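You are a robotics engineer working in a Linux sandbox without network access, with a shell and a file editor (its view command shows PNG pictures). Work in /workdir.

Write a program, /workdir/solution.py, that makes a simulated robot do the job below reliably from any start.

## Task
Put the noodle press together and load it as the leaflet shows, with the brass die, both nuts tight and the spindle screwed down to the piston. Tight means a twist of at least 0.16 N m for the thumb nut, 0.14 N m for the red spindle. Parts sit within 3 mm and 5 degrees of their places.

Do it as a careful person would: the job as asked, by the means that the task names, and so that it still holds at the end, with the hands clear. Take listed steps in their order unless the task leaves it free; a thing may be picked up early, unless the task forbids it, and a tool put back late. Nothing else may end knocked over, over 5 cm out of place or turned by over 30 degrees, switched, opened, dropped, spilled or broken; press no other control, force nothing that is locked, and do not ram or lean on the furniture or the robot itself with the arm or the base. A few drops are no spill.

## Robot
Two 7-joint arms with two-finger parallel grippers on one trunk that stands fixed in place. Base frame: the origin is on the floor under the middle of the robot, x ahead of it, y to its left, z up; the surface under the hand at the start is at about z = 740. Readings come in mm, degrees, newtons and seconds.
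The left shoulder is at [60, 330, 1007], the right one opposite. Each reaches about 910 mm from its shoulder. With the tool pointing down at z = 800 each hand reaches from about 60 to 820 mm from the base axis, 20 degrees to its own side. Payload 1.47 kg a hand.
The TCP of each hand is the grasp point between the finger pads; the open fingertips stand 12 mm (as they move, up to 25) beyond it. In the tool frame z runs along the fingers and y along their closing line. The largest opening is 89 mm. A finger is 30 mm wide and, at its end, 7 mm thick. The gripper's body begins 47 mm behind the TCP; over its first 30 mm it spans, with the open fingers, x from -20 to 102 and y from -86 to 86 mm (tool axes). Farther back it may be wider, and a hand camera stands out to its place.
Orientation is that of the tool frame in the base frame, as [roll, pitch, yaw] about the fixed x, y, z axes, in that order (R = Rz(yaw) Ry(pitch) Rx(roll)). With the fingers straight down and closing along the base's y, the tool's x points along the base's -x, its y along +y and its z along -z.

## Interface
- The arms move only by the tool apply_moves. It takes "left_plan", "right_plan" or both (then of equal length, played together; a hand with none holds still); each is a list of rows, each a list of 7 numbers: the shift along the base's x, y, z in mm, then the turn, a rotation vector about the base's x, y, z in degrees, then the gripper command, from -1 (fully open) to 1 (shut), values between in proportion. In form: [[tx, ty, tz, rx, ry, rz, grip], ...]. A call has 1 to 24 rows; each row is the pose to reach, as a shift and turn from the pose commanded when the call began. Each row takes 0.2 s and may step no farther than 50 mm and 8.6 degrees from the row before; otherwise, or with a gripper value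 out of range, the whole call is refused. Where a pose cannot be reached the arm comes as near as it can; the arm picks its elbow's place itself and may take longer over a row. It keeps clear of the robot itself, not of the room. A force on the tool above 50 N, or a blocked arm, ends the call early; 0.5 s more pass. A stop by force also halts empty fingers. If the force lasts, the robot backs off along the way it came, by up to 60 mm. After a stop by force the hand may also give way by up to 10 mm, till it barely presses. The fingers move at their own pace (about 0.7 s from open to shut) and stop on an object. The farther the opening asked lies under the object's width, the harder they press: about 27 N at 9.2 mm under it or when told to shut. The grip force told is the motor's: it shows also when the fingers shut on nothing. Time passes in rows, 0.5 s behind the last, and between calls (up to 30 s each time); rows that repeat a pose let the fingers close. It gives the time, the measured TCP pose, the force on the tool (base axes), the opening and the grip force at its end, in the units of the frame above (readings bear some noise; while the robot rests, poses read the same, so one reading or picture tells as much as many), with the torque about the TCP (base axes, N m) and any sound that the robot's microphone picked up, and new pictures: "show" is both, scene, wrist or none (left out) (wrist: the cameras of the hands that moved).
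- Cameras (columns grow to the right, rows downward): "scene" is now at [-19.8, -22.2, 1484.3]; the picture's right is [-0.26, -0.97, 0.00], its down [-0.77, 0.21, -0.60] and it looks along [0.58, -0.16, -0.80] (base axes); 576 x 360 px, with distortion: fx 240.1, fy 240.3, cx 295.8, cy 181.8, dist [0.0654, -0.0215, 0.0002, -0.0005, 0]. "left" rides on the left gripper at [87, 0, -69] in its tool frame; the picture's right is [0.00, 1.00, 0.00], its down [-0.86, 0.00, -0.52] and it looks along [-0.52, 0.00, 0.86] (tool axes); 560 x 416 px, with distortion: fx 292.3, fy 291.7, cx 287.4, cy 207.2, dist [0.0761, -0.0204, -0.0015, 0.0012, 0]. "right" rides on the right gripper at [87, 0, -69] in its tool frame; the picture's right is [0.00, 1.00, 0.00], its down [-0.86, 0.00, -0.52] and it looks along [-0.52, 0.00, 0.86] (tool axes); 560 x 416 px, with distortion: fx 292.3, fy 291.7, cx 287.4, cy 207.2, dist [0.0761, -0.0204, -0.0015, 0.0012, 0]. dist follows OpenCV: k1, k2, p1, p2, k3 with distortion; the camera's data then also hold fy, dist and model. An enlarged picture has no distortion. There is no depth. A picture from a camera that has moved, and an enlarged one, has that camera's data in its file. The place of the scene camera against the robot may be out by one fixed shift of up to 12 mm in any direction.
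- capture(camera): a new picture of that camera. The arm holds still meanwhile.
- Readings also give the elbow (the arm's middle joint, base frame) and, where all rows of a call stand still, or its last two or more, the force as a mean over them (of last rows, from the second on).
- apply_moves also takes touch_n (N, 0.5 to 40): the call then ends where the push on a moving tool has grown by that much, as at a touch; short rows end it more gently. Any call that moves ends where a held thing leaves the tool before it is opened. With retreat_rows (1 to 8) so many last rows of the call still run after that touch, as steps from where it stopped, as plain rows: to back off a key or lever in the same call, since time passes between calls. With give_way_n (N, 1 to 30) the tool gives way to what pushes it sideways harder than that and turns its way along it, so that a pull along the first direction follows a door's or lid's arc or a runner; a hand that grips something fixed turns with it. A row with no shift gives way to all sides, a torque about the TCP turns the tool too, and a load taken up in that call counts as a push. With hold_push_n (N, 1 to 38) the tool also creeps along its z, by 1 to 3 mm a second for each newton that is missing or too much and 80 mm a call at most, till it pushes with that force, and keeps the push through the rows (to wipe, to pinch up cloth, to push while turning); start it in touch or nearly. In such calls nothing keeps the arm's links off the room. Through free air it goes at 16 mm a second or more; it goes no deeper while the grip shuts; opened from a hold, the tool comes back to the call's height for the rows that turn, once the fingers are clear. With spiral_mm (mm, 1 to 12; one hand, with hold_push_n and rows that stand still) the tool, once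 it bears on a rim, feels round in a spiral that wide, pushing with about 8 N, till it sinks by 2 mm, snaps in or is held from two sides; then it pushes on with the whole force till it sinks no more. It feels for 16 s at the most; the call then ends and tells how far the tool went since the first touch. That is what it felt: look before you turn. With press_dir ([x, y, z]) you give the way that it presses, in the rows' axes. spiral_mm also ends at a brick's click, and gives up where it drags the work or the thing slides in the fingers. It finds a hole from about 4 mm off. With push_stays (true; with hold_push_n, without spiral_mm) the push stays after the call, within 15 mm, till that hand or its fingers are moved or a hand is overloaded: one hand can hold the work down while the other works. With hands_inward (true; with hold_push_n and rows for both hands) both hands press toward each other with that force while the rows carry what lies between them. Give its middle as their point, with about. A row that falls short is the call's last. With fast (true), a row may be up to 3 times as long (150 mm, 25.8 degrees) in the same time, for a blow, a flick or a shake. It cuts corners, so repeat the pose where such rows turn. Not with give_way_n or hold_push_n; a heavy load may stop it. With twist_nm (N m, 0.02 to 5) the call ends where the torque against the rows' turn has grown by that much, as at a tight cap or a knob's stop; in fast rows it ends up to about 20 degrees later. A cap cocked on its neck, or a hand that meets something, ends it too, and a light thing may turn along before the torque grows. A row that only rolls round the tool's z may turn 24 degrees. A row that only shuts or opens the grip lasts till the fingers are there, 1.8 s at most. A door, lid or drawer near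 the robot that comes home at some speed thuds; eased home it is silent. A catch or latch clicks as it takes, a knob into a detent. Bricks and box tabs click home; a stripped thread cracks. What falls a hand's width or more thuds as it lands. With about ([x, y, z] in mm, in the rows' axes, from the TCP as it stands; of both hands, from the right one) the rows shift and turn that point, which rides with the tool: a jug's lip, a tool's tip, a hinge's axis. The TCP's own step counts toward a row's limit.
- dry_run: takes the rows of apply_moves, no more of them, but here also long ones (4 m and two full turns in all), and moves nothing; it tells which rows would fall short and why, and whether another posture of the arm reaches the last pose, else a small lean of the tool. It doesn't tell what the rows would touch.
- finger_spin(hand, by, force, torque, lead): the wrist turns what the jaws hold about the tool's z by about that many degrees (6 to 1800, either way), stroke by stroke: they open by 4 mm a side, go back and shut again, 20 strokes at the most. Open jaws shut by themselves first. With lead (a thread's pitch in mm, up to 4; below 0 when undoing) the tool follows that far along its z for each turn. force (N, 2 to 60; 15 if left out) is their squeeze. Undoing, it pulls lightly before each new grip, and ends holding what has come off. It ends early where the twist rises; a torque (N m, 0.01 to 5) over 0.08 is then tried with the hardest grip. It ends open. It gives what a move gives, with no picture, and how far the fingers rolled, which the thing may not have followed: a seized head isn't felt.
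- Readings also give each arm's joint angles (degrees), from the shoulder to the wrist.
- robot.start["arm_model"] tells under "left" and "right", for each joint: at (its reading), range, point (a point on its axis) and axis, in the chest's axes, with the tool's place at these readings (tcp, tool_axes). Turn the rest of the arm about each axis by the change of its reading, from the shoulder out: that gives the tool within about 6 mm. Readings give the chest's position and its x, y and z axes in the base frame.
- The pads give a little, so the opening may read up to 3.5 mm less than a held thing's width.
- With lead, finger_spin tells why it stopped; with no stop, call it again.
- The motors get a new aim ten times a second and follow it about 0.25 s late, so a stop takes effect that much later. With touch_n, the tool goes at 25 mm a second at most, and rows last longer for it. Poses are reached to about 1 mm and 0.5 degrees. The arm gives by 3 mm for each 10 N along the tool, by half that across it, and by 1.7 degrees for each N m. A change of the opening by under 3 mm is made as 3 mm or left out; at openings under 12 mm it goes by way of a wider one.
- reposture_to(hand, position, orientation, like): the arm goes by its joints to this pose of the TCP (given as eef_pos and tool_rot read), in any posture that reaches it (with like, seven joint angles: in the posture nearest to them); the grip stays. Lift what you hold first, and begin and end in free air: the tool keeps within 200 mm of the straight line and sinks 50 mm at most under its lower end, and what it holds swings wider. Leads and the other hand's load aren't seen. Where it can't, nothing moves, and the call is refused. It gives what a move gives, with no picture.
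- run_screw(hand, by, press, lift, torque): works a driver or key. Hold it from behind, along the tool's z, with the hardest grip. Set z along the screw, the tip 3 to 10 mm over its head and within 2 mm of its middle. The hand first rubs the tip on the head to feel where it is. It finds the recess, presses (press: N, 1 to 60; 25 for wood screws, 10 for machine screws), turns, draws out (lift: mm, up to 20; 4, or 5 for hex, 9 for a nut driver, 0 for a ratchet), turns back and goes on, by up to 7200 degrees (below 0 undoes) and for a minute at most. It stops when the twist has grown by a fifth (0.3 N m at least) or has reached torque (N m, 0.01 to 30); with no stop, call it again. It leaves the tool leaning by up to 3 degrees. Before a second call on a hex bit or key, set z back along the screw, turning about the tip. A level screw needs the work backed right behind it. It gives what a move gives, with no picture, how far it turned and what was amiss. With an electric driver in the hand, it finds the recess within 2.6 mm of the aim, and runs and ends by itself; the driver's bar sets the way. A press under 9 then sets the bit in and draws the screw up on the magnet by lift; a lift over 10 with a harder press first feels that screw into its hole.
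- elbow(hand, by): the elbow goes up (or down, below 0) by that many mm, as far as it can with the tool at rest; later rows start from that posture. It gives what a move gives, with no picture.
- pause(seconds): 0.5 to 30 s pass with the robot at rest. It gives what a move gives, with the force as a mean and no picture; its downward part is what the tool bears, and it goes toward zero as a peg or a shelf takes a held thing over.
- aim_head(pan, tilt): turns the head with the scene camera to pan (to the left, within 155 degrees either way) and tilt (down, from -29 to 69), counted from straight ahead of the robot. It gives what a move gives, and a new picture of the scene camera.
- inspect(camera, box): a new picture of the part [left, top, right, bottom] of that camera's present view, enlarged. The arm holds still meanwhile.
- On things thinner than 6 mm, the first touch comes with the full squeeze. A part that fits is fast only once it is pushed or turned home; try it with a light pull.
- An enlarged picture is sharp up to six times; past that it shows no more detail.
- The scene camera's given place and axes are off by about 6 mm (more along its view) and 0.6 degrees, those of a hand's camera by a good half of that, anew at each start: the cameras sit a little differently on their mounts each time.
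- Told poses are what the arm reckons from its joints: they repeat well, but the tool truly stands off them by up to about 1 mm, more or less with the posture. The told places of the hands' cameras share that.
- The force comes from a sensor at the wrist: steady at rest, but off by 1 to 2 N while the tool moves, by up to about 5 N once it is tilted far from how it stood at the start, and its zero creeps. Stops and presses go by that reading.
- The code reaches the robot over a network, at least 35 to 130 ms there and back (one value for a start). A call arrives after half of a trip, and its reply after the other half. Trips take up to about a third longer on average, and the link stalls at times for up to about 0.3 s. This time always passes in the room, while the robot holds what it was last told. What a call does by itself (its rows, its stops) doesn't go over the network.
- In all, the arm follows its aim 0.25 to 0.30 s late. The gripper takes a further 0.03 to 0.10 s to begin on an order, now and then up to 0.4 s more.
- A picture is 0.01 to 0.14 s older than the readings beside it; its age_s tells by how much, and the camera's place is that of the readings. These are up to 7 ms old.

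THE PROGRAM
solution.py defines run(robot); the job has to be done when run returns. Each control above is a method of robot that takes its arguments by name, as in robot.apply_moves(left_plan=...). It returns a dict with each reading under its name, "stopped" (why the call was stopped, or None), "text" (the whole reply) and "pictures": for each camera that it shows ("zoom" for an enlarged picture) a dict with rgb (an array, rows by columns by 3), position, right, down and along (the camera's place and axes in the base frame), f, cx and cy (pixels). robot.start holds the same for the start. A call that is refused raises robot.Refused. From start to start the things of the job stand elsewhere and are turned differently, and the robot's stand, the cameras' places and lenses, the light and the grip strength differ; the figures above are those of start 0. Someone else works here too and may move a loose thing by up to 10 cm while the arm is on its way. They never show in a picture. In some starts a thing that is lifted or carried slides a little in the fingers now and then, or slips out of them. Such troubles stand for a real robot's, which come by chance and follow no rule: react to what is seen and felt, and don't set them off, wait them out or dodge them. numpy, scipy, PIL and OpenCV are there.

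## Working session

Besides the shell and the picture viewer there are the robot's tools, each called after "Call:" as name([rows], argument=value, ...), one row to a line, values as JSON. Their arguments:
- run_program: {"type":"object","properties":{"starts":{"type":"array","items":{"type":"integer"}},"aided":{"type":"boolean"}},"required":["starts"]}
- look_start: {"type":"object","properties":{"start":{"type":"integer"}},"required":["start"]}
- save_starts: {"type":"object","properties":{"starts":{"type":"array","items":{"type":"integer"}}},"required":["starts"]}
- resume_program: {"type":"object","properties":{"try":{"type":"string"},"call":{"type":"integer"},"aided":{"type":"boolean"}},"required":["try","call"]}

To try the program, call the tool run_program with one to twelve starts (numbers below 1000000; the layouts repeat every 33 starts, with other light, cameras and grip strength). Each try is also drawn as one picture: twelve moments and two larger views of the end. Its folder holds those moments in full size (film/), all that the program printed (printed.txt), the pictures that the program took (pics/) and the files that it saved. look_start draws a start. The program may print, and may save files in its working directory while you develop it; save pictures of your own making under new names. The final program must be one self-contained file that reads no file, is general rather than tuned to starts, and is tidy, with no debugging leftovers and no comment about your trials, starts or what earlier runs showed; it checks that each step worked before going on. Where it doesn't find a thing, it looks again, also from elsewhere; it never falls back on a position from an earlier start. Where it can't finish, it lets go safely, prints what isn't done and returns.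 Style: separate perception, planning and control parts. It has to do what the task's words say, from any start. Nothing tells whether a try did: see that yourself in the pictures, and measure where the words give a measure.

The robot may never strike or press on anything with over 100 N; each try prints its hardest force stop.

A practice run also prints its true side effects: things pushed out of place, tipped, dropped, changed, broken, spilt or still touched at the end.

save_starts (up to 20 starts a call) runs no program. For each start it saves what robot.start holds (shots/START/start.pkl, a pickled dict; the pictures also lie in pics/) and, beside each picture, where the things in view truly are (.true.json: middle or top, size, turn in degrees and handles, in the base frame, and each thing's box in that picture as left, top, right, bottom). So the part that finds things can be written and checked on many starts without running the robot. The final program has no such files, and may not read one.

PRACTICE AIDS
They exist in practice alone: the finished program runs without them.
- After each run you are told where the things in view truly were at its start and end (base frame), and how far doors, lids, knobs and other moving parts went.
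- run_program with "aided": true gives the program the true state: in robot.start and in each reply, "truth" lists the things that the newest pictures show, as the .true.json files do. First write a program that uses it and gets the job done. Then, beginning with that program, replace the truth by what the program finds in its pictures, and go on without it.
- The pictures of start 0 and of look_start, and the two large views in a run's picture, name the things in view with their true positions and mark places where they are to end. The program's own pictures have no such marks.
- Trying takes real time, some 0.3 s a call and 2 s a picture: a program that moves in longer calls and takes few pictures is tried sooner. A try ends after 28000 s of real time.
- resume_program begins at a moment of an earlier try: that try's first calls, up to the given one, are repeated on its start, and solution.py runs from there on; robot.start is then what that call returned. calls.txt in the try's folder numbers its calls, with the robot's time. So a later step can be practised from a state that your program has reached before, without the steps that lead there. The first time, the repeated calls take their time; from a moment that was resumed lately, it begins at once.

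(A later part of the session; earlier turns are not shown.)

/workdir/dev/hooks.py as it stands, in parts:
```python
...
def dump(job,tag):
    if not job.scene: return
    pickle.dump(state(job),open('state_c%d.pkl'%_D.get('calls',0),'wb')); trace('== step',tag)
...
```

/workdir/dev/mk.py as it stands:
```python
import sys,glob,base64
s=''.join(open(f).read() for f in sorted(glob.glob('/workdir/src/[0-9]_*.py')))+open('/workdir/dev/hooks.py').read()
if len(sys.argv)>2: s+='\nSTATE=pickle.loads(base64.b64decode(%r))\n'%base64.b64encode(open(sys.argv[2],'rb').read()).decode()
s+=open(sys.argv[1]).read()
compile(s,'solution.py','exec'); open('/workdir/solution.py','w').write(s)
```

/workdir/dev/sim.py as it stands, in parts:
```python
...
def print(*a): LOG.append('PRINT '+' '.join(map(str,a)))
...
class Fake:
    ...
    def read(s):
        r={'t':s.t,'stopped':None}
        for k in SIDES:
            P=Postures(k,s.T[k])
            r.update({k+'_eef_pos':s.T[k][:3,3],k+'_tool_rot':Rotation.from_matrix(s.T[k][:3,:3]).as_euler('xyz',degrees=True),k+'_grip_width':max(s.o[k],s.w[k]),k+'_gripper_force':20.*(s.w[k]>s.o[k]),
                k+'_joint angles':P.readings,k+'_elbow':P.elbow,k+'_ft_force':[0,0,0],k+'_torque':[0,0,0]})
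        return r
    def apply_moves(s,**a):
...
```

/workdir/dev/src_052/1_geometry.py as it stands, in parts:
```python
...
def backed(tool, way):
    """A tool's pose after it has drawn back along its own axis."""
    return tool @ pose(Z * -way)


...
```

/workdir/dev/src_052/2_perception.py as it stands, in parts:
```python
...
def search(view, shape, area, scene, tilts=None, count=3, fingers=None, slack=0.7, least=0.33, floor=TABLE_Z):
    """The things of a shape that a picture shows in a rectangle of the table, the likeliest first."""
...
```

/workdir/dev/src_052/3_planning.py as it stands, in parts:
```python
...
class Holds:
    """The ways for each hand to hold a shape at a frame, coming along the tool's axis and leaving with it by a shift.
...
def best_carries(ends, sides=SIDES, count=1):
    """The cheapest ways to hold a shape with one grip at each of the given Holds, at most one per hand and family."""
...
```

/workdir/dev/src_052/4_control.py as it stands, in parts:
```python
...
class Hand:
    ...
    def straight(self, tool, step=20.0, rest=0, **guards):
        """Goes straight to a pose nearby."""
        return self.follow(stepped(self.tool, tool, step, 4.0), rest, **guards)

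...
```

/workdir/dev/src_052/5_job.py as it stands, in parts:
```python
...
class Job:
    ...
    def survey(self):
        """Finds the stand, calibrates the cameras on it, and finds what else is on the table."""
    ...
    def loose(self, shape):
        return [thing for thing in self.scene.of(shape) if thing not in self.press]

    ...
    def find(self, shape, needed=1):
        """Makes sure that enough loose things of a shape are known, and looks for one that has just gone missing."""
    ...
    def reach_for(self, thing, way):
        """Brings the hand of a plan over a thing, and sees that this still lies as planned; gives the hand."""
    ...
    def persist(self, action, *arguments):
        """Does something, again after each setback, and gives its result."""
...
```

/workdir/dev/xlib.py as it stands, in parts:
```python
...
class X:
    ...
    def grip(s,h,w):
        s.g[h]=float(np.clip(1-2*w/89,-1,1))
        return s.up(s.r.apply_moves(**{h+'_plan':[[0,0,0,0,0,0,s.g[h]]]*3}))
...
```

```bash
cd /workdir && sed -n 283,440p src/5_job.py
```

```text
        return hand

    def pick(self, thing, way, lift):
        """Takes a thing with the hand and grip of a plan, and lifts it."""
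        hand = self.reach_for(thing, way)
        hand.close_on(thing.shape, thing.frame @ way.grip.frame, way.grip.width)
        hand.load, self.failed_puts = Thing(thing.shape, inverse(hand.tool) @ thing.frame), 0
        self.scene.things.remove(thing)
        taken_at = hand.tool
        if hand.straight(shifted(taken_at, lift), 10, rest=1, **({} if thing.lies_on_table else {"touch_n": 15.0})):
            self.scene.things.append(hand.held)
            self.back_off(hand)
            raise Trouble(f"the {thing.shape.name} is caught on something")
        try:
            slid = self.measure_load(hand)
        except Trouble:
            hand.feel_down(taken_at[2, 3], beyond=0.0)
            self.last_seen = thing.centre
            hand.let_go()
            raise
        if slid > 12 or grip_depth(hand.load, hand.opening) < 4.5:
            self.lay_down(hand)
            raise Trouble(f"the {thing.shape.name} slid in the fingers and is taken anew")
        return hand

    def measure_load(self, hand, among=()):
        """Sees how the load sits in the fingers, among things that may partly hide it; gives how far it has slid."""
        held = hand.held
        if held.shape is DOUGH:
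            held.shape = model_dough(min(hand.opening / 39.4, 1.0))
        view, hidden_by = hand.picture(held.skin, 16), hider(among, hand.fingers)
        seen = fit_held(view, held, hand.tool, hand.opening, hidden_by)
        show(view, [seen], "load", hidden_by)
        trace("load", hand.tool[:3, :3].T @ (seen.centre - held.centre), hand.tool[:3, :3].T @ rotation_vector(seen.frame[:3, :3] @ held.frame[:3, :3].T), round(seen.score, 2), 'depth', grip_depth(Thing(seen.shape, inverse(hand.tool) @ seen.frame), hand.opening))
        if seen.score < 0.35:
            raise Trouble(f"the {held.shape.name} isn't seen in the {hand.side} hand")
        hand.load.frame = inverse(hand.tool) @ seen.frame
        return max(length(seen.centre - held.centre), angle_between(seen.frame[:3, 2], held.frame[:3, 2]))

    def present_holds(self, hand, frame, rise, **wishes):
        """The holds at a frame with the grip that a hand has on its load."""
        grip = Grip(inverse(hand.load.frame), hand.opening, 0, None)
        return Holds(self.scene, hand.load.shape, frame, Z * rise, grips=[grip], **CARE[-1], **wishes)

    def lay_down(self, hand, frame=None):
        """Sets the load on the table, at a given frame or wherever that is easiest."""
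        shape = hand.load.shape
        frames = [frame] if frame is not None else [
            each for tilt in shape.tilts for each in free_spots(self.scene, shape, tilt, (), 5, hand.held.centre)]
        for choice in (frames, [as_it_hangs(hand.side, hand.load, hand.opening, each) for each in frames]):
            ways = [self.present_holds(hand, each, LIFT).best(hand.side, 0) for each in choice]
            ways = [(cost + length(each[:3, 3] - hand.held.centre) / 60 + 3 * (abs(lean(each) - shape.tilts[0]) > 10),
                     each) for cost, each in ways if np.isfinite(cost)]
            if ways:
                break
        else:
            raise Trouble(f"there is no place to lay the {shape.name} down")
        frame = min(ways, key=lambda way: way[0])[1]
        self.go(hand, shifted(frame, Z * LIFT) @ inverse(hand.load.frame))
        self.measure_load(hand)
        tool = frame @ inverse(hand.load.frame)
        hand.straight(shifted(tool, Z * 15))
        doubt = 0.0 if shape is DOUGH else 60.0
        hand.feel_down(tool[2, 3] - doubt, (doubt,))
        self.scene.things.append(Thing(shape, frame))
        hand.let_go()

    def shed(self, hand):
        """Sets a load that can't be made out on the table by feel, from high above; it then counts as missing."""
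        shape = hand.load.shape
        spots = free_spots(self.scene, shape, shape.tilts[0], (), 1, np.append(PARKED[hand.side][:2], TABLE_Z))
        if not spots:
            raise Trouble(f"there is no place to lay the {shape.name} down")
        self.park(hand)
        self.go(hand, tool_of(hand.side, (*spots[0][:2, 3], TABLE_Z + 330, 0, 0, 0)))
        hand.feel_down(TABLE_Z + fingertip(hand.opening), beyond=0.0)
        self.last_seen = spots[0][:3, 3]
        hand.let_go()

    def hand_over(self, giver, plan):
        """Passes the load to the other hand."""
        taker, grip = self.hands[other_side(giver.side)], plan.put.grip
        self.go(giver, plan.meeting @ inverse(giver.load.frame))
        self.measure_load(giver)
        self.go(taker, backed(giver.held.frame @ plan.second, HOVER), roomy_opening(grip.width))
        view = taker.picture(giver.held.skin, 12)
        seen = fit_thing([view], giver.held, (1.5, 1.5, 1.5, 1, 1, 1), hider([], giver.fingers))
        show(view, [seen], "handover")
        trace("handover", seen.centre - giver.held.centre, seen.score)
        seen.frame = seen.frame @ plan.second @ inverse(grip.frame)
        taker.close_on(seen.shape, seen.frame @ grip.frame, grip.width)
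        taker.load = Thing(seen.shape, inverse(taker.tool) @ seen.frame)
        giver.let_go()
        self.park(giver)
        self.measure_load(taker)
        return taker

    def fetch(self, step):
        """Gets a step's part into a hand that can put it."""
        for hand in self.hands.values():
            if hand.load is not None:
                if self.failed_puts < 2:
                    return hand
                self.lay_down(hand)
                self.find_press()
        self.find(step.shape)
        for _ in range(5):
            thing, plan, lift = self.choose(step)
            if isinstance(plan, Carry):
                return self.pick(thing, plan, lift)
            if isinstance(plan, Handover):
                return self.hand_over(self.pick(thing, plan.take, lift), plan)
            if isinstance(plan, Relay):
                self.lay_down(self.pick(thing, plan.take, lift), plan.take.frames[1])
            else:
                self.reach_for(thing, plan.take).drag(thing.frame @ plan.take.grip.frame, plan.shift, 6.0)
                thing.frame = shifted(thing.frame, plan.shift)
        raise Trouble(f"the {step.shape.name} doesn't come to lie well")

    def holds_for(self, scene, thing, step, care):
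        """The holds for taking a loose thing, and those for putting it in a scene."""
        seat, rise = self.seat_of(step, step.fall), self.rise_for(step)
        lift = LIFT if thing.lies_on_table else max(LIFT, seat[2, 3] + rise - thing.frame[2, 3])
        return (Holds(self.scene, thing.shape, thing.frame, Z * lift, [thing], **care).shun(self.tries),
                Holds(scene, thing.shape, seat, Z * rise, [thing], **care, **self.wishes_for(step)))

    def choose(self, step):
        """The loose thing to take for a step, the plan for it, and the shift that lifts it."""
        seat = self.seat_of(step)[:3, 3]
        things = sorted(self.loose(step.shape), key=lambda thing: length(thing.centre - seat) + 10 * lean(thing.frame))
        for care, thing in itertools.product(CARE, things):
            picks, puts = self.holds_for(self.scene, thing, step, care)
            plan = plan_fetch(self.scene, picks, puts) or care is CARE[-1] and plan_drag_nearer(self.scene, thing)
            if plan:
                return thing, plan, picks.shift
        self.forget(things[0])
        raise Trouble(f"no hand can bring the {step.shape.name} to its place")

    def bring_forward(self, step):
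        """Moves a step's part to a free spot, if it couldn't be taken any more once the press has grown."""
        for hand in self.hands.values():
            if hand.load is not None:
                self.lay_down(hand)
        homeward = (self.homes or self.press)[0].frame @ inverse(self.stand.frame)
        built = [Thing(earlier.shape, homeward @ self.seat_of(earlier)) for earlier in STEPS[:STEPS.index(step)]]
        self.find(step.shape, 1 + sum(thing.shape is step.shape for thing in built))
        for thing in self.loose(step.shape):
            later = self.scene.adding(*self.homes, *built)
            if np.isinf(cost_to_take(later, thing, slack=-0.3)):
                self.make_way(thing)
                for care in CARE:
                    picks, puts = self.holds_for(later, thing, step, care)
                    plan = best_carries([picks]) and plan_relay(self.scene.adding(*self.homes), picks, puts)
                    trace("forward", thing.shape.name, care, plan and plan.cost)
                    if plan:
                        self.lay_down(self.pick(thing, plan.take, picks.shift), plan.take.frames[1])
                        break
        self.put_stand_back()
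```

```bash
cd /workdir && python3 - <<'EOF'
import glob,re
out=[]
for f in sorted(glob.glob('runs/*/log.txt')):
    L=[l for l in open(f) if ' J ' not in l]
    for i,l in enumerate(L):
        if 'closed dough' in l:
            m=re.search(r'\[(\d+) .*closed dough (\S+) (\S+)',l)
            stop='STOP' in L[i-1] and 'left the tool' in L[i-1]
            later=[x for x in L[i+1:i+16] if 'STOP' in x and 'left the tool' in x]
            c=open(f.replace('log.txt','calls.txt')).read().split('\n'); T={int(x.split()[0]):float(x.split()[1]) for x in c if x and x.split()[0].isdigit()}
            n=int(m[1]); d=T.get(n,0)-T.get(n-1,0)
            out.append(f"{f[5:-8].replace('_start',':')} {m[2]}/{m[3]} {d:.1f}{' STOP' if stop else ''}{' LATER' if later else ''}")
print('; '.join(out))
EOF
cat runs/043_start106/printed.txt
```

```text
024:1 34.30/5.3 0.5 STOP LATER; 024:4 33.50/3.9 1.0; 024:4 33.50/3.5 1.0; 025:0 34.40/3.3 0.9; 025:1 33.90/2.7 1.0; 025:3 33.60/3.3 1.0; 025:4 33.50/3.6 1.0; 025:7 34.00/3.5 1.0; 025:8 34.10/3.2 1.1; 026:10 33.60/3.3 1.1; 026:11 34.00/3.8 0.9; 026:12 34.40/2.8 1.1; 026:13 34.00/3.5 1.0; 026:14 33.60/3.3 1.0; 026:15 33.70/3.4 1.0; 026:16 34.60/3.5 1.1; 026:17 31.50/5.7 1.9 STOP; 026:18 33.90/3.1 0.9; 026:5 32.00/5.4 1.2; 026:6 34.00/4.0 1.0; 026:9 33.90/3.0 1.1; 027:0 34.40/3.2 1.0 LATER; 027:0 34.40/3.2 1.0; 027:11 33.50/2.7 0.9; 027:14 33.60/2.6 1.0 LATER; 027:14 31.20/5.0 1.5 STOP; 027:17 33.60/1.6 1.0; 027:19 34.10/3.4 1.1; 027:2 33.80/3.5 1.0; 027:34 34.00/3.3 1.0; 027:36 33.60/3.4 1.0; 027:39 34.00/3.1 1.0; 027:4 33.50/3.8 1.0; 027:40 34.00/2.9 1.1; 027:41 33.60/3.9 1.0; 034:14 35.10/2.2 1.2 LATER; 034:34 35.30/1.8 1.1; 034:38 34.80/2.6 1.3; 034:42 35.70/2.3 1.2; 034:43 35.50/2.0 1.2; 034:45 36.00/1.6 1.2; 034:46 35.30/1.9 1.2; 034:5 35.50/1.4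 1.2; 034:51 35.50/1.9 1.5; 034:52 35.60/3.1 1.7 STOP; 034:9 35.70/1.7 1.4; 037:13 35.20/1.8 1.2; 037:16 35.60/2.1 1.2; 037:18 35.70/2.2 1.2; 037:33 35.30/3.0 1.6; 037:35 35.20/2.2 1.2 LATER; 037:44 35.60/1.9 1.4; 037:45 36.00/1.8 1.2; 037:46 35.30/2.3 1.2; 037:48 35.10/1.5 1.8; 037:7 35.60/2.4 1.2; 037:9 35.70/1.7 1.3; 038:37 35.50/1.4 1.2; 038:47 35.10/2.4 1.8; 038:49 35.70/1.8 1.2; 038:50 35.60/2.0 1.2; 038:66 35.50/1.9 1.5; 038:67 35.10/1.7 1.4; 038:69 35.30/1.3 1.8 STOP; 038:71 35.60/1.7 1.2; 038:72 35.70/2.4 1.2; 038:74 35.20/2.1 1.3; 038:76 35.60/1.8 1.2; 038:9 35.70/2.2 1.5; 040:23 36.40/3.2 2.2 STOP; 040:30 36.10/1.9 1.3; 041:23 35.60/2.1 1.2; 041:30 35.60/2.8 1.9; 041:45 36.00/1.4 1.2; 041:53 35.70/1.7 1.2; 041:54 36.00/2.1 1.2; 041:55 35.50/2.4 1.2; 041:56 35.30/2.3 1.2; 041:63 36.00/2.0 1.2 LATER; 041:75 35.50/2.3 1.2; 041:9 35.70/2.0 1.3; 042:53 35.70/1.5 1.9 STOP; 042:57 35.60/2.5 1.3; 042:58 35.30/1.7 1.3; 042:59 35.10/2.1 1.2; 042:60 36.00/2.1 1.4; 042:61 34.80/2.4 1.4; 042:62 35.60/2.2 1.3 LATER; 042:64 37.20/0.1 2.2 STOP; 042:68 35.20/2.0 1.2; 042:75 35.50/2.1 1.2; 045:106 34.30/3.1 1.5 LATER; 045:109 34.50/2.9 1.4; 045:109 34.50/3.1 1.2 LATER; 045:109 33.90/3.7 1.2 LATER; 045:109 33.90/3.9 1.2; 045:12 34.40/3.3 1.2; 045:12 34.40/2.6 1.7; 045:12 34.40/3.3 1.2; 045:3 34.40/3.2 1.2; 045:3 34.00/3.4 1.3 LATER; 045:3 32.00/21.2 1.8 LATER; 045:45 34.40/3.3 1.4; 045:45 34.40/2.9 1.3; 045:45 34.40/3.4 1.3; 046:106 34.10/3.2 1.2; 046:109 34.50/3.4 1.2; 046:200 34.00/2.5 1.5; 046:201 34.30/2.4 1.2; 046:202 34.00/2.6 1.2; 046:203 34.00/3.3 1.5; 046:204 33.70/4.0 1.7; 046:205 33.90/3.0 1.5; 051:111 34.40/3.9 1.3; 051:121 34.10/3.3 1.4; 051:206 34.10/2.7 1.4; 051:206 34.10/2.6 1.6; 051:207 34.00/3.2 1.2
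setback: the fingers didn't close on the dish
setback: the dish lies differently than seen before
setback: the dough slipped in the left hand
setback: the dough slipped in the left hand
setback: the dough slipped in the left hand
setback: the dough slipped in the left hand
setback: the dough slipped in the left hand
setback: the dough isn't seen in the left hand
setback: the piston slipped in the left hand
the thumb nut is tight at 0.29 N m
the thumb nut is tight at 0.33 N m
the spindle is tight at 0.40 N m
the press is put together and loaded
```

```bash
cd /workdir && cat > solution.py <<'EOF'
import numpy as np
def g(w): return 1-2*w/89.0
def run(robot):
    s=robot.start
    def f(s): return f"{s['left_grip_width']}/{s['left_gripper_force']}{'!' if s['stopped'] else ''}"
    for w in (37.5,37,36.5,36,35.5,35,34.5,34,33.5,35,35.5,36,33.2,32.9,35):
        t=s['t']; s=robot.apply_moves(left_plan=[[0,0,0,0,0,0,g(w)]]*2); out=[f"{w}: ({s['t']-t:.1f})",f(s)]
        for _ in range(7):
            s=robot.apply_moves(left_plan=[[0,0,0,0,0,0,g(w)]]*2); out.append(f(s))
        print(*out)
        s=robot.apply_moves(left_plan=[[0,0,0,0,0,0,g(53.4)]]*2)
EOF
```

```text
(no output)
```

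Call:
resume_program(try="052_start127", call=159)

```text
start 127: the program ran to its end; ended at 452 s after 135 calls; force stops 0; side effects: none; picture: runs/056_start127/film.png
truly, at the start (base frame, mm): noodle press stand middle [496.0, 160.0, 847.0], turned 102.0 degrees; noodle dish middle [401.0, 433.0, 759.0], turned -27.0 degrees; wooden cradle middle [556.0, 451.0, 748.0], turned 94.0 degrees; brass die middle [633.0, 280.0, 750.0], turned -20.0 degrees; steel barrel middle [493.0, -278.0, 775.0], turned -34.0 degrees; rice dough middle [720.0, 160.0, 766.0], turned -174.0 degrees; piston middle [393.0, 94.0, 757.0], turned -116.0 degrees; cross bar middle [564.0, -141.0, 749.0], turned 87.0 degrees; thumb nut middle [687.0, 37.0, 748.0], turned -149.0 degrees; thumb nut middle [433.0, -54.0, 748.0], turned 51.0 degrees; red spindle middle [826.0, -70.0, 756.0], turned 75.0 degrees; dough board middle [477.0, -157.0, 742.0], turned -81.0 degrees; spindle rest middle [653.0, -115.0, 755.0], turned -81.0 degrees
truly, at the end (base frame, mm): noodle press stand middle [496.0, 160.0, 847.0], turned 102.0 degrees; noodle dish middle [496.0, 161.0, 783.0], turned -68.0 degrees; wooden cradle middle [496.0, 160.0, 824.0], turned -78.0 degrees; brass die middle [497.0, 161.0, 834.0], turned -52.0 degrees; steel barrel middle [497.0, 161.0, 872.0], turned 97.0 degrees; rice dough middle [721.0, 160.0, 766.0], turned -174.0 degrees; piston middle [393.0, 94.0, 757.0], turned -116.0 degrees; cross bar middle [564.0, -141.0, 749.0], turned 87.0 degrees; thumb nut middle [687.0, 37.0, 748.0], turned -149.0 degrees; thumb nut middle [433.0, -54.0, 748.0], turned 51.0 degrees; red spindle middle [826.0, -70.0, 756.0], turned 75.0 degrees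; spindle rest middle [653.0, -115.0, 755.0], turned -81.0 degrees; noodle press leaflet middle [791.0, 459.0, 873.0], turned -78.0 degrees; dough board middle [477.0, -157.0, 742.0], turned -81.0 degrees
37.5: (1.2) 37.6/1.1 37.6/1.2 37.6/0.9 37.6/1.2 37.6/0.7 37.6/1.0 37.6/0.8 37.6/0.8
37: (1.2) 36.8/1.5 37.2/0.6 36.8/1.2 37.2/1.2 36.8/1.2 37.2/0.9 37.2/1.1 36.8/0.7
36.5: (1.4) 36.8/1.6! 36.4/1.4 36.4/1.5 36.4/1.7 36.4/1.0 36.4/1.0 36.4/1.5 36.4/1.4
36: (1.2) 36.0/1.7 36.0/1.4 36.0/2.1 36.0/1.8 36.0/1.4 36.0/1.4 36.0/1.3 36.0/1.4
35.5: (1.3) 36.0/1.8 36.0/1.6 36.0/1.5 36.0/1.9 36.0/1.9 36.0/2.5 36.0/1.3 36.0/2.0
35: (1.6) 35.6/1.8 35.6/2.0 35.6/1.9 35.6/2.3 35.6/1.8 35.6/2.5 35.6/1.6 35.6/2.0
34.5: (1.2) 35.2/2.1 35.6/1.3 35.6/2.1 35.6/2.2 35.6/1.9 35.6/2.3 35.6/2.2 35.6/2.3
34: (1.9) 35.2/2.1 35.2/1.9 35.2/3.0 35.2/2.7 35.2/2.5 35.2/2.2 35.2/2.3 35.2/2.8
33.5: (2.3) 36.0/0.1! 33.6/1.4 33.6/1.9 33.6/1.6 33.6/1.9 33.6/1.8 33.6/2.5 33.6/1.4
35: (1.2) 35.2/0.7 35.2/1.3 35.2/1.5 35.2/1.4 35.2/1.2 35.2/1.1 35.2/0.9 35.2/1.3
35.5: (1.2) 35.2/1.1 35.2/0.6 35.2/1.3 35.2/0.9 35.2/0.6 35.2/0.7 35.2/0.9 35.2/1.2
36: (1.6) 36.0/0.0! 36.4/0.6 36.4/0.4 36.4/0.4 36.4/0.4 36.4/0.2 36.4/0.7 36.4/0.4
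33.2: (1.4) 34.0/2.1 34.0/1.4 34.0/1.8 34.0/1.6 34.0/1.6 34.0/1.8 34.0/2.1 34.0/1.8
32.9: (1.2) 33.6/2.1 33.6/1.9 33.6/1.7 33.6/2.0 33.6/2.0 33.6/2.2 33.6/1.9 33.6/1.7
35: (1.2) 34.8/1.1 34.8/1.1 34.8/0.5 34.8/1.3 34.8/1.3 34.8/0.9 34.8/1.6 34.8/0.9
```

```bash
cd /workdir && ls -d runs/044* runs/045*; cat runs/044*/printed.txt | cut -c1-220 | head -40; tail -25 runs/044*/solution.py | cut -c1-200 | head -60
```

```text
runs/044_start106
runs/045_start106
runs/045_start109
runs/045_start12
runs/045_start3
runs/045_start45
runs/045_start56
4.5 35.5 2.0 35.5 2.2
6 34.3 3.0 34.3 2.9
7.5 33.1 3.7 33.1 3.9
9 32.4 5.9 32.4 5.62
11 30.5 7.8 30.5 7.8
import numpy as np
def run(robot):
    def to(o,n=2): return robot.apply_moves(left_plan=[[0,0,0,0,0,0,1-2*o/89.]]*n)
    for sq in (4.5,6,7.5,9,11):
        to(53); r=to(39.4-sq); F=[to(39.4-sq) for _ in range(5)]
        print(sq,r['left_grip_width'],r['left_gripper_force'],F[-1]['left_grip_width'],round(np.mean([f['left_gripper_force'] for f in F]),2))
    to(53)
```

```bash
cd /workdir && for s in 106 109 3; do echo == $s; grep -v " J \| err " runs/045_start$s/log.txt | grep "dough\|STOP\|setback\|lost" | cut -c1-150 | head -24; done
```

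```text
== 106
[38 78s]    found dough board [ 527.31 -106.25  742.35] 0 0.98 2.45 0.65
[38 78s]    found dough [ 632.69 -153.41  765.81] 0 0.83 2.17 0.59
[42 108s] look dough (([-3.93,  0.28,  0.02]), 0.89, 2.18, 0.55, 0.0)
[47 116s] closed dough 34.30 3.1 push [-0.51 -0.5   2.6 ]
[56 128s] STOP reposture_to stopped (left hand): the held thing left the tool; the commanded pose is now the measured one
[59 132s] PRINT setback: the dough isn't seen in the left hand
[63 137s] lost dough at [ 620.04 -160.03  799.49]
[74 158s] look dough (([ 0.09, -0.7 , -0.74]), 0.79, 1.98, 0.62, 89.8)
[74 158s] forward dough {} []
[74 158s] forward dough {'spacing': 5} []
[74 158s] forward dough {'spacing': 5, 'slack': 0.7} []
[182 331s] PRINT setback: no hand can bring the dough to its place
[186 344s] PRINT setback: no hand can bring the dough to its place
[189 351s] PRINT setback: no hand can bring the dough to its place
[192 359s] PRINT setback: no hand can bring the dough to its place
[195 366s] PRINT setback: no hand can bring the dough to its place
[198 373s] PRINT setback: no hand can bring the dough to its place
[201 381s] PRINT setback: no hand can bring the dough to its place
[204 388s] PRINT setback: no hand can bring the dough to its place
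[207 395s] PRINT setback: no hand can bring the dough to its place
[210 403s] PRINT setback: no hand can bring the dough to its place
[213 410s] PRINT setback: no hand can bring the dough to its place
[216 417s] PRINT setback: no hand can bring the dough to its place
[219 424s] PRINT setback: no hand can bring the dough to its place
== 109
[39 79s]    found dough board [ 525.13 -388.54  742.8 ] 0 0.96 2.45 0.69
[39 79s]    found dough [ 701.03 -470.18  765.68] 2 0.87 2.21 0.58
[42 107s] look dough (([-0.55,  1.18,  0.09]), 0.85, 2.15, 0.44, 0.0)
[47 114s] closed dough 34.50 2.9 push [-0.1  0.2  0.5]
[164 295s] plans dough [('Relay', (23.0), 'right', (1, -45, 180))]
[170 313s] look dough (([ 0.47,  0.81, -0.4 ]), 0.78, 1.82, 0.42, 90.0)
[175 320s] closed dough 34.50 3.1 push [ 0.2 -0.3  0.4]
[189 341s] plans dough [('Carry', (4.7), 'left', (0, 10, 180))]
[193 353s] look dough (([-0.95,  0.51,  0.16]), 0.89, 2.12, 0.41, 0.0)
[198 360s] closed dough 33.90 3.7 push [ 0.6 -0.2  1.4]
[205 369s] STOP apply_moves stopped in row 9 (left hand): the held thing left the tool; the commanded pose is now the measured one
[205 369s] PRINT setback: the dough slipped in the left hand
[209 373s] lost dough at [ 498.67 -189.45  968.25]
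[216 385s] plans dough [('Carry', (4.7), 'left', (0, -10, 0))]
[220 396s] look dough (([-0.14, -0.09,  0.15]), 0.89, 2.2, 0.43, 0.0)
[225 404s] closed dough 33.90 3.9 push [ 0.2 -0.2  1. ]
[244 432s] placed dough [-1.88  1.26  0.16] 0.29 0.95
== 3
[38 78s]    found dough board [ 447.28 -389.93  742.49] 0 0.98 2.42 0.62
[38 78s]    found dough [ 753.14 -224.79  765.09] 0 0.83 2.15 0.53
[42 106s] look dough (([-0.97,  0.18,  0.53]), 0.9, 2.15, 0.4, 0.0)
[47 114s] closed dough 34.40 3.2 push [ 0.1 -0.1  0.5]
[188 335s] plans dough [('Relay', (21.2), 'right', (1, -45, 180))]
[191 348s] look dough (([-0.23,  0.49, -0.16]), 0.74, 1.91, 0.68, 90.0)
[196 356s] closed dough 34.00 3.4 push [ 0.31 -0.39  1.1 ]
[210 377s] plans dough [('Carry', (3.7), 'right', (0, 0, 0))]
[213 384s] look dough (([-0.77, -0.03, -0.13]), 0.81, 2.14, 0.47, 0.0)
[218 392s] closed dough 32.00 21.2 push [-0.  -0.   2.8]
[219 393s] STOP apply_moves stopped in row 2 (right hand): the held thing left the tool; the commanded pose is now the measured one
[236 416s] placed dough [ 2.02 -1.26 -1.18] 1.40 0.72
```

```bash
cd /workdir && cat dev/hooks.py | head -70; cat > dev/x12.py <<'EOF'
# dev only: close on the dough again and again
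def run(robot):
    import json
    job=Job(robot); job.survey(); rec=[]
    def get():
        job.find(DOUGH); t=job.loose(DOUGH)[0]
        way=min(best_carries([Holds(job.scene,DOUGH,t.frame,Z*LIFT,[t])]),key=lambda w:w.cost)
        hand=job.reach_for(t,way); tool=t.frame@way.grip.frame
        hand.straight(backed(tool,HOVER-15)); hand.straight(tool,5,touch_n=5.0); hand.straight(tool); return hand
    hand=job.persist(get); S=hand.side
    def to(w,n=2):
        s=robot.apply_moves(**{S+'_plan':[[0,0,0,0,0,0,1-2*w/89.]]*n})
        return [s['t'],s[S+'_grip_width'],s[S+'_gripper_force'],bool(s['stopped'])]
    for sq in np.repeat(np.arange(3.5,9.1,0.5),3):
        rec.append([sq,to(53.4)]+[to(39.4-sq) for _ in range(6)])
        json.dump(rec,open('rec.json','w'))
    to(53.4); print(S)
    raise RuntimeError('experiment')
EOF
python3 dev/mk.py dev/x12.py
```

```text
# ---- development hooks ----
import os,time,pickle,base64,traceback,zlib
np.set_printoptions(precision=2,suppress=True,linewidth=200)
_D={'n':0,'rig':None}
def _f(a):
    if isinstance(a,(float,np.floating)): return '%.2f'%a
    return str(a).replace('np.float64','').replace('array','')
def trace(*a):
    r=_D['rig']
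    with open('log.txt','a') as f: _print('[%d %.0fs]'%(_D.get('calls',0),r.readings['t'] if r else 0),*map(_f,a),file=f)
_print=print
def print(*a): trace('PRINT',*a); _print(*a)
def show(view,things,tag,hidden_by=None):
    im=((view.rgb/255.)**.8*255).astype(np.uint8)[...,::-1].copy()
    for t in things:
        h=hidden_by
        if h is not None and getattr(h,'__name__','')=='before': h=h(t)
        s=EdgeSearch(view,t.shape,inverse(view.camera)@t.frame,1,h)
        if len(s.points):
            for p in s.start: cv2.circle(im,tuple(np.round(p*16).astype(int)),10,(0,255,0),-1,cv2.LINE_AA,4)
    if _D.get('last_truth') and tag in('look','placed','thread','load'):
        for t in things:
            c=[q for q in _D['last_truth'] if t.shape.name.split()[-1] in q['name'] and 'board' not in q['name'] and 'rest' not in q['name']]
            if c: q=min(c,key=lambda q:length(t.centre-q['centre'])); trace('      err',t.centre-q['centre'])
    if _D.get('job') and _D['job'].scene:
        j=_D['job']; pickle.dump(dict(state(j),truth=_D.get('last_truth'),png=cv2.imencode('.png',view.rgb)[1],cam=(view.camera,view.f,*view.centre),shown=[(t.shape.name,t.frame) for t in things],tools={s:(h.tool,h.opening) for s,h in j.hands.items()}),open('v%03d_%s.pkl'%(_D['n']+1,tag),'wb'))
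    _D['n']+=1; cv2.putText(im,'%d %s c%d'%(_D['n'],tag,_D.get('calls',0)),(4,14),0,.5,(0,255,255)); cv2.imwrite('v%03d_%s.jpg'%(_D['n'],tag),im)
_call=Rig.call
def _logged(self,name,**k):
    _D['rig']=self; r=_call(self,name,**k); _D['calls']=_D.get('calls',0)+1
    if r.get('stopped') and 'asked' not in r['stopped']: trace('STOP',name,r['stopped'])
    if _D.get('joints',1) and name in('apply_moves','reposture_to','elbow'):
        for s,h in self.hands.items():
            if s+'_plan' in k or k.get('hand')==s:
                P=Postures(s,h.tool); dv=h.joints-P.readings
                if np.abs(dv).max()>_D.get('joints',30): trace('   J',s[0],np.round(stance_of(s,h.tool)),'q',np.round(h.joints),'nat',np.round(P.readings),'elbow',np.round(h._reading('elbow')),np.round(P.elbow))
    if name=='inspect' and r.get('truth'): _D['last_truth']=r['truth']
    return r
Rig.call=_logged
SHAPES={s.name:s for s in ON_TABLE+[LEAFLET,TABLE]}
def state(job):
    th=lambda t:(t.shape.name,t.frame)
    st=dict(table=th(job.scene.table),things=[th(t) for t in job.scene.things],press=[job.scene.things.index(t) for t in job.press],head=job.rig.head_error,pending=job.pending and job.scene.things.index(job.pending),last_seen=job.last_seen,
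        hands={s:(h.asked,h.load and th(h.load),h.camera_error) for s,h in job.hands.items()},calls=_D.get('calls',0),
        lens={c:dict(f=p['f'],cx=p['cx'],cy=p['cy'],shape=np.shape(p['rgb'])) for c,p in job.rig.robot.start['pictures'].items()})
    return st
def dump(job,tag):
    if not job.scene: return
    pickle.dump(state(job),open('state_c%d.pkl'%_D.get('calls',0),'wb')); trace('== step',tag)
_init=Job.__init__
def _init2(self,robot): _init(self,robot); _D['job']=self
Job.__init__=_init2
def restore(job,st):
    th=lambda t:Thing(SHAPES[t[0]],t[1])
    job.scene=Scene(th(st['table']),[th(t) for t in st['things']]); job.press=[job.scene.things[i] for i in st['press']]; job.rig.head_error=st['head']
    for s,(a,l,e) in st['hands'].items(): h=job.hands[s]; h.asked=a; h.load=l and th(l); h.camera_error=e
    job.rig.robot.start['pictures']={c:dict(p,rgb=np.zeros(p['shape'],np.uint8)) for c,p in st['lens'].items()}
    job.pending=st.get('pending') and job.scene.things[st['pending']]; job.last_seen=st.get('last_seen')
    _D['calls']=st['calls']; job.rig.aim_head()
```

Call:
run_program(starts=[127,106,64,23,17,14], aided=true)

```text
start 127: the program crashed; ended at 392 s after 298 calls; force stops 0; side effects: none; picture: runs/057_start127/film.png
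truly, at the start (base frame, mm): noodle press stand middle [496.0, 160.0, 847.0], turned 102.0 degrees; noodle dish middle [401.0, 433.0, 759.0], turned -27.0 degrees; wooden cradle middle [556.0, 451.0, 748.0], turned 94.0 degrees; brass die middle [633.0, 280.0, 750.0], turned -20.0 degrees; steel barrel middle [493.0, -278.0, 775.0], turned -34.0 degrees; rice dough middle [720.0, 160.0, 766.0], turned -174.0 degrees; piston middle [393.0, 94.0, 757.0], turned -116.0 degrees; cross bar middle [564.0, -141.0, 749.0], turned 87.0 degrees; thumb nut middle [687.0, 37.0, 748.0], turned -149.0 degrees; thumb nut middle [433.0, -54.0, 748.0], turned 51.0 degrees; red spindle middle [826.0, -70.0, 756.0], turned 75.0 degrees; dough board middle [477.0, -157.0, 742.0], turned -81.0 degrees; spindle rest middle [653.0, -115.0, 755.0], turned -81.0 degrees
truly, at the end (base frame, mm): noodle press stand middle [496.0, 160.0, 847.0], turned 102.0 degrees; noodle dish middle [401.0, 433.0, 759.0], turned -27.0 degrees; wooden cradle middle [556.0, 451.0, 748.0], turned 94.0 degrees; brass die middle [633.0, 280.0, 750.0], turned -20.0 degrees; steel barrel middle [493.0, -278.0, 775.0], turned -34.0 degrees; rice dough middle [725.0, 160.0, 766.0], turned -177.0 degrees; piston middle [393.0, 94.0, 757.0], turned -116.0 degrees; cross bar middle [564.0, -141.0, 749.0], turned 87.0 degrees; thumb nut middle [687.0, 37.0, 748.0], turned -149.0 degrees; thumb nut middle [433.0, -54.0, 748.0], turned 51.0 degrees; red spindle middle [826.0, -70.0, 756.0], turned 75.0 degrees; spindle rest middle [653.0, -115.0, 755.0], turned -81.0 degrees; noodle press leaflet middle [791.0, 459.0, 873.0], turned -78.0 degrees; dough board middle [477.0, -157.0, 742.0], turned -81.0 degrees
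left
Traceback (most recent call last):
  File "solution.py", line 3010, in run
    raise RuntimeError('experiment')
RuntimeError: experiment

start 106: the program crashed; ended at 394 s after 296 calls; force stops 0; side effects: press dough broken; picture: runs/057_start106/film.png
truly, at the start (base frame, mm): noodle press stand middle [534.0, 280.0, 847.0], turned -69.0 degrees; noodle dish middle [351.0, 393.0, 759.0], turned -7.0 degrees; wooden cradle middle [513.0, 577.0, 748.0], turned 137.0 degrees; brass die middle [322.0, 515.0, 750.0], turned -59.0 degrees; steel barrel middle [662.0, 309.0, 775.0], turned 25.0 degrees; rice dough middle [629.0, -154.0, 766.0], turned 108.0 degrees; piston middle [375.0, 242.0, 757.0], turned -52.0 degrees; cross bar middle [557.0, 98.0, 749.0], turned 24.0 degrees; thumb nut middle [441.0, 29.0, 748.0], turned 14.0 degrees; thumb nut middle [721.0, 139.0, 748.0], turned -67.0 degrees; red spindle middle [701.0, -132.0, 756.0], turned 92.0 degrees; dough board middle [526.0, -106.0, 742.0], turned -75.0 degrees; spindle rest middle [696.0, -47.0, 755.0], turned -75.0 degrees; slotted steel die middle [333.0, 618.0, 750.0], turned -75.0 degrees
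truly, at the end (base frame, mm): noodle press stand middle [534.0, 280.0, 847.0], turned -69.0 degrees; noodle dish middle [351.0, 393.0, 759.0], turned -7.0 degrees; wooden cradle middle [513.0, 577.0, 748.0], turned 137.0 degrees; brass die middle [322.0, 515.0, 750.0], turned -59.0 degrees; steel barrel middle [662.0, 309.0, 775.0], turned 25.0 degrees; rice dough middle [634.0, -151.0, 766.0], turned 116.0 degrees; piston middle [375.0, 242.0, 757.0], turned -52.0 degrees; cross bar middle [557.0, 98.0, 749.0], turned 24.0 degrees; thumb nut middle [441.0, 29.0, 748.0], turned 14.0 degrees; thumb nut middle [721.0, 139.0, 748.0], turned -67.0 degrees; red spindle middle [701.0, -132.0, 756.0], turned 92.0 degrees; dough board middle [526.0, -106.0, 742.0], turned -75.0 degrees; spindle rest middle [696.0, -47.0, 755.0], turned -75.0 degrees
right
Traceback (most recent call last):
  File "solution.py", line 3010, in run
    raise RuntimeError('experiment')
RuntimeError: experiment

start 64: the program crashed; ended at 388 s after 297 calls; force stops 0; side effects: press dough broken; picture: runs/057_start64/film.png
truly, at the start (base frame, mm): noodle press stand middle [507.0, 79.0, 847.0], turned -149.0 degrees; noodle dish middle [433.0, 268.0, 759.0], turned -56.0 degrees; wooden cradle middle [584.0, 361.0, 748.0], turned -92.0 degrees; brass die middle [442.0, 376.0, 750.0], turned -88.0 degrees; steel barrel middle [342.0, -287.0, 775.0], turned 62.0 degrees; rice dough middle [735.0, -249.0, 766.0], turned 117.0 degrees; piston middle [421.0, -195.0, 757.0], turned -11.0 degrees; cross bar middle [546.0, -393.0, 749.0], turned 6.0 degrees; thumb nut middle [506.0, -203.0, 748.0], turned 13.0 degrees; thumb nut middle [593.0, -97.0, 748.0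], turned -49.0 degrees; red spindle middle [446.0, -91.0, 756.0], turned -24.0 degrees; dough board middle [436.0, -285.0, 742.0], turned -91.0 degrees; spindle rest middle [616.0, -273.0, 755.0], turned -91.0 degrees; slotted steel die middle [441.0, 465.0, 750.0], turned -91.0 degrees; noodle press leaflet middle [831.0, 231.0, 873.0], turned -78.0 degrees
truly, at the end (base frame, mm): noodle press stand middle [507.0, 79.0, 847.0], turned -149.0 degrees; noodle dish middle [433.0, 268.0, 759.0], turned -56.0 degrees; wooden cradle middle [584.0, 361.0, 748.0], turned -92.0 degrees; brass die middle [442.0, 376.0, 750.0], turned -88.0 degrees; steel barrel middle [342.0, -287.0, 775.0], turned 62.0 degrees; rice dough middle [742.0, -250.0, 766.0], turned 124.0 degrees; piston middle [421.0, -195.0, 757.0], turned -11.0 degrees; cross bar middle [546.0, -393.0, 749.0], turned 6.0 degrees; thumb nut middle [506.0, -203.0, 748.0], turned 13.0 degrees; thumb nut middle [593.0, -97.0, 748.0], turned -49.0 degrees; red spindle middle [446.0, -91.0, 756.0], turned -24.0 degrees; spindle rest middle [616.0, -273.0, 755.0], turned -91.0 degrees; dough board middle [436.0, -285.0, 742.0], turned -91.0 degrees
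right
Traceback (most recent call last):
  File "solution.py", line 3010, in run
    raise RuntimeError('experiment')
RuntimeError: experiment

start 23: the program crashed; ended at 396 s after 298 calls; force stops 0; side effects: press dough broken; picture: runs/057_start23/film.png
truly, at the start (base frame, mm): noodle press stand middle [585.0, 157.0, 847.0], turned -74.0 degrees; noodle dish middle [437.0, 333.0, 759.0], turned -74.0 degrees; wooden cradle middle [582.0, 455.0, 748.0], turned -85.0 degrees; brass die middle [447.0, 197.0, 750.0], turned -26.0 degrees; steel barrel middle [451.0, 82.0, 775.0], turned 24.0 degrees; rice dough middle [741.0, 119.0, 766.0], turned -168.0 degrees; piston middle [549.0, -356.0, 757.0], turned 122.0 degrees; cross bar middle [632.0, -152.0, 749.0], turned 108.0 degrees; thumb nut middle [735.0, -239.0, 748.0], turned -43.0 degrees; thumb nut middle [791.0, 167.0, 748.0], turned 8.0 degrees; red spindle middle [850.0, -262.0, 756.0], turned -57.0 degrees; dough board middle [548.0, -222.0, 742.0], turned -79.0 degrees; spindle rest middle [722.0, -174.0, 755.0], turned -79.0 degrees; slotted steel die middle [404.0, 514.0, 750.0], turned -79.0 degrees
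truly, at the end (base frame, mm): noodle press stand middle [585.0, 157.0, 847.0], turned -74.0 degrees; noodle dish middle [437.0, 333.0, 759.0], turned -74.0 degrees; wooden cradle middle [582.0, 455.0, 748.0], turned -85.0 degrees; brass die middle [447.0, 197.0, 750.0], turned -26.0 degrees; steel barrel middle [451.0, 82.0, 775.0], turned 24.0 degrees; rice dough middle [746.0, 118.0, 766.0], turned -161.0 degrees; piston middle [549.0, -356.0, 757.0], turned 122.0 degrees; cross bar middle [632.0, -152.0, 749.0], turned 108.0 degrees; thumb nut middle [735.0, -239.0, 748.0], turned -43.0 degrees; thumb nut middle [791.0, 167.0, 748.0], turned 8.0 degrees; red spindle middle [850.0, -262.0, 756.0], turned -57.0 degrees; spindle rest middle [722.0, -174.0, 755.0], turned -79.0 degrees; noodle press leaflet middle [820.0, 451.0, 873.0], turned -96.0 degrees; dough board middle [548.0, -222.0, 742.0], turned -79.0 degrees
left
Traceback (most recent call last):
  File "solution.py", line 3010, in run
    raise RuntimeError('experiment')
RuntimeError: experiment

start 17: the program crashed; ended at 399 s after 297 calls; force stops 0; side effects: press dough broken; picture: runs/057_start17/film.png
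truly, at the start (base frame, mm): noodle press stand middle [606.0, 147.0, 847.0], turned -86.0 degrees; noodle dish middle [564.0, 319.0, 759.0], turned -88.0 degrees; wooden cradle middle [719.0, 437.0, 748.0], turned 58.0 degrees; brass die middle [511.0, 415.0, 750.0], turned -85.0 degrees; steel barrel middle [590.0, -50.0, 775.0], turned -133.0 degrees; rice dough middle [645.0, -318.0, 766.0], turned 89.0 degrees; piston middle [738.0, 124.0, 757.0], turned 46.0 degrees; cross bar middle [671.0, -82.0, 749.0], turned 85.0 degrees; thumb nut middle [770.0, -63.0, 748.0], turned 80.0 degrees; thumb nut middle [504.0, 93.0, 748.0], turned -55.0 degrees; red spindle middle [557.0, -265.0, 759.0], turned 63.0 degrees; dough board middle [587.0, -241.0, 742.0], turned -88.0 degrees; slotted steel die middle [558.0, 509.0, 750.0], turned -88.0 degrees
truly, at the end (base frame, mm): noodle press stand middle [606.0, 147.0, 847.0], turned -86.0 degrees; noodle dish middle [564.0, 319.0, 759.0], turned -88.0 degrees; wooden cradle middle [719.0, 437.0, 748.0], turned 58.0 degrees; brass die middle [511.0, 415.0, 750.0], turned -85.0 degrees; steel barrel middle [590.0, -50.0, 775.0], turned -133.0 degrees; rice dough middle [648.0, -318.0, 766.0], turned 80.0 degrees; piston middle [738.0, 124.0, 757.0], turned 46.0 degrees; cross bar middle [671.0, -82.0, 749.0], turned 85.0 degrees; thumb nut middle [770.0, -63.0, 748.0], turned 80.0 degrees; thumb nut middle [504.0, 93.0, 748.0], turned -55.0 degrees; red spindle middle [557.0, -265.0, 759.0], turned 63.0 degrees; dough board middle [587.0, -241.0, 742.0], turned -88.0 degrees; spindle rest middle [766.0, -220.0, 755.0], turned -88.0 degrees
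right
Traceback (most recent call last):
  File "solution.py", line 3010, in run
    raise RuntimeError('experiment')
RuntimeError: experiment

start 14: the program crashed; ended at 385 s after 297 calls; force stops 0; side effects: none; picture: runs/057_start14/film.png
truly, at the start (base frame, mm): noodle press stand middle [584.0, -109.0, 847.0], turned -88.0 degrees; noodle dish middle [427.0, -159.0, 759.0], turned 72.0 degrees; wooden cradle middle [666.0, 180.0, 748.0], turned 109.0 degrees; brass die middle [511.0, 110.0, 750.0], turned -99.0 degrees; steel barrel middle [789.0, -314.0, 775.0], turned -128.0 degrees; rice dough middle [359.0, -518.0, 766.0], turned -14.0 degrees; piston middle [360.0, -427.0, 757.0], turned -107.0 degrees; cross bar middle [531.0, -316.0, 749.0], turned -174.0 degrees; thumb nut middle [723.0, -52.0, 748.0], turned 43.0 degrees; thumb nut middle [395.0, -251.0, 748.0], turned -87.0 degrees; red spindle middle [540.0, -529.0, 756.0], turned -134.0 degrees; dough board middle [435.0, -445.0, 742.0], turned -98.0 degrees; slotted steel die middle [533.0, 299.0, 750.0], turned -98.0 degrees
truly, at the end (base frame, mm): noodle press stand middle [584.0, -109.0, 847.0], turned -88.0 degrees; noodle dish middle [427.0, -159.0, 759.0], turned 72.0 degrees; wooden cradle middle [666.0, 180.0, 748.0], turned 109.0 degrees; brass die middle [511.0, 110.0, 750.0], turned -99.0 degrees; steel barrel middle [789.0, -314.0, 775.0], turned -128.0 degrees; rice dough middle [359.0, -517.0, 766.0], turned -19.0 degrees; piston middle [360.0, -427.0, 757.0], turned -107.0 degrees; cross bar middle [531.0, -316.0, 749.0], turned -174.0 degrees; thumb nut middle [723.0, -52.0, 748.0], turned 43.0 degrees; thumb nut middle [395.0,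 -251.0, 748.0], turned -87.0 degrees; red spindle middle [540.0, -529.0, 756.0], turned -134.0 degrees; dough board middle [435.0, -445.0, 742.0], turned -98.0 degrees; spindle rest middle [615.0, -455.0, 755.0], turned -98.0 degrees
right
Traceback (most recent call last):
  File "solution.py", line 3010, in run
    raise RuntimeError('experiment')
RuntimeError: experiment
```

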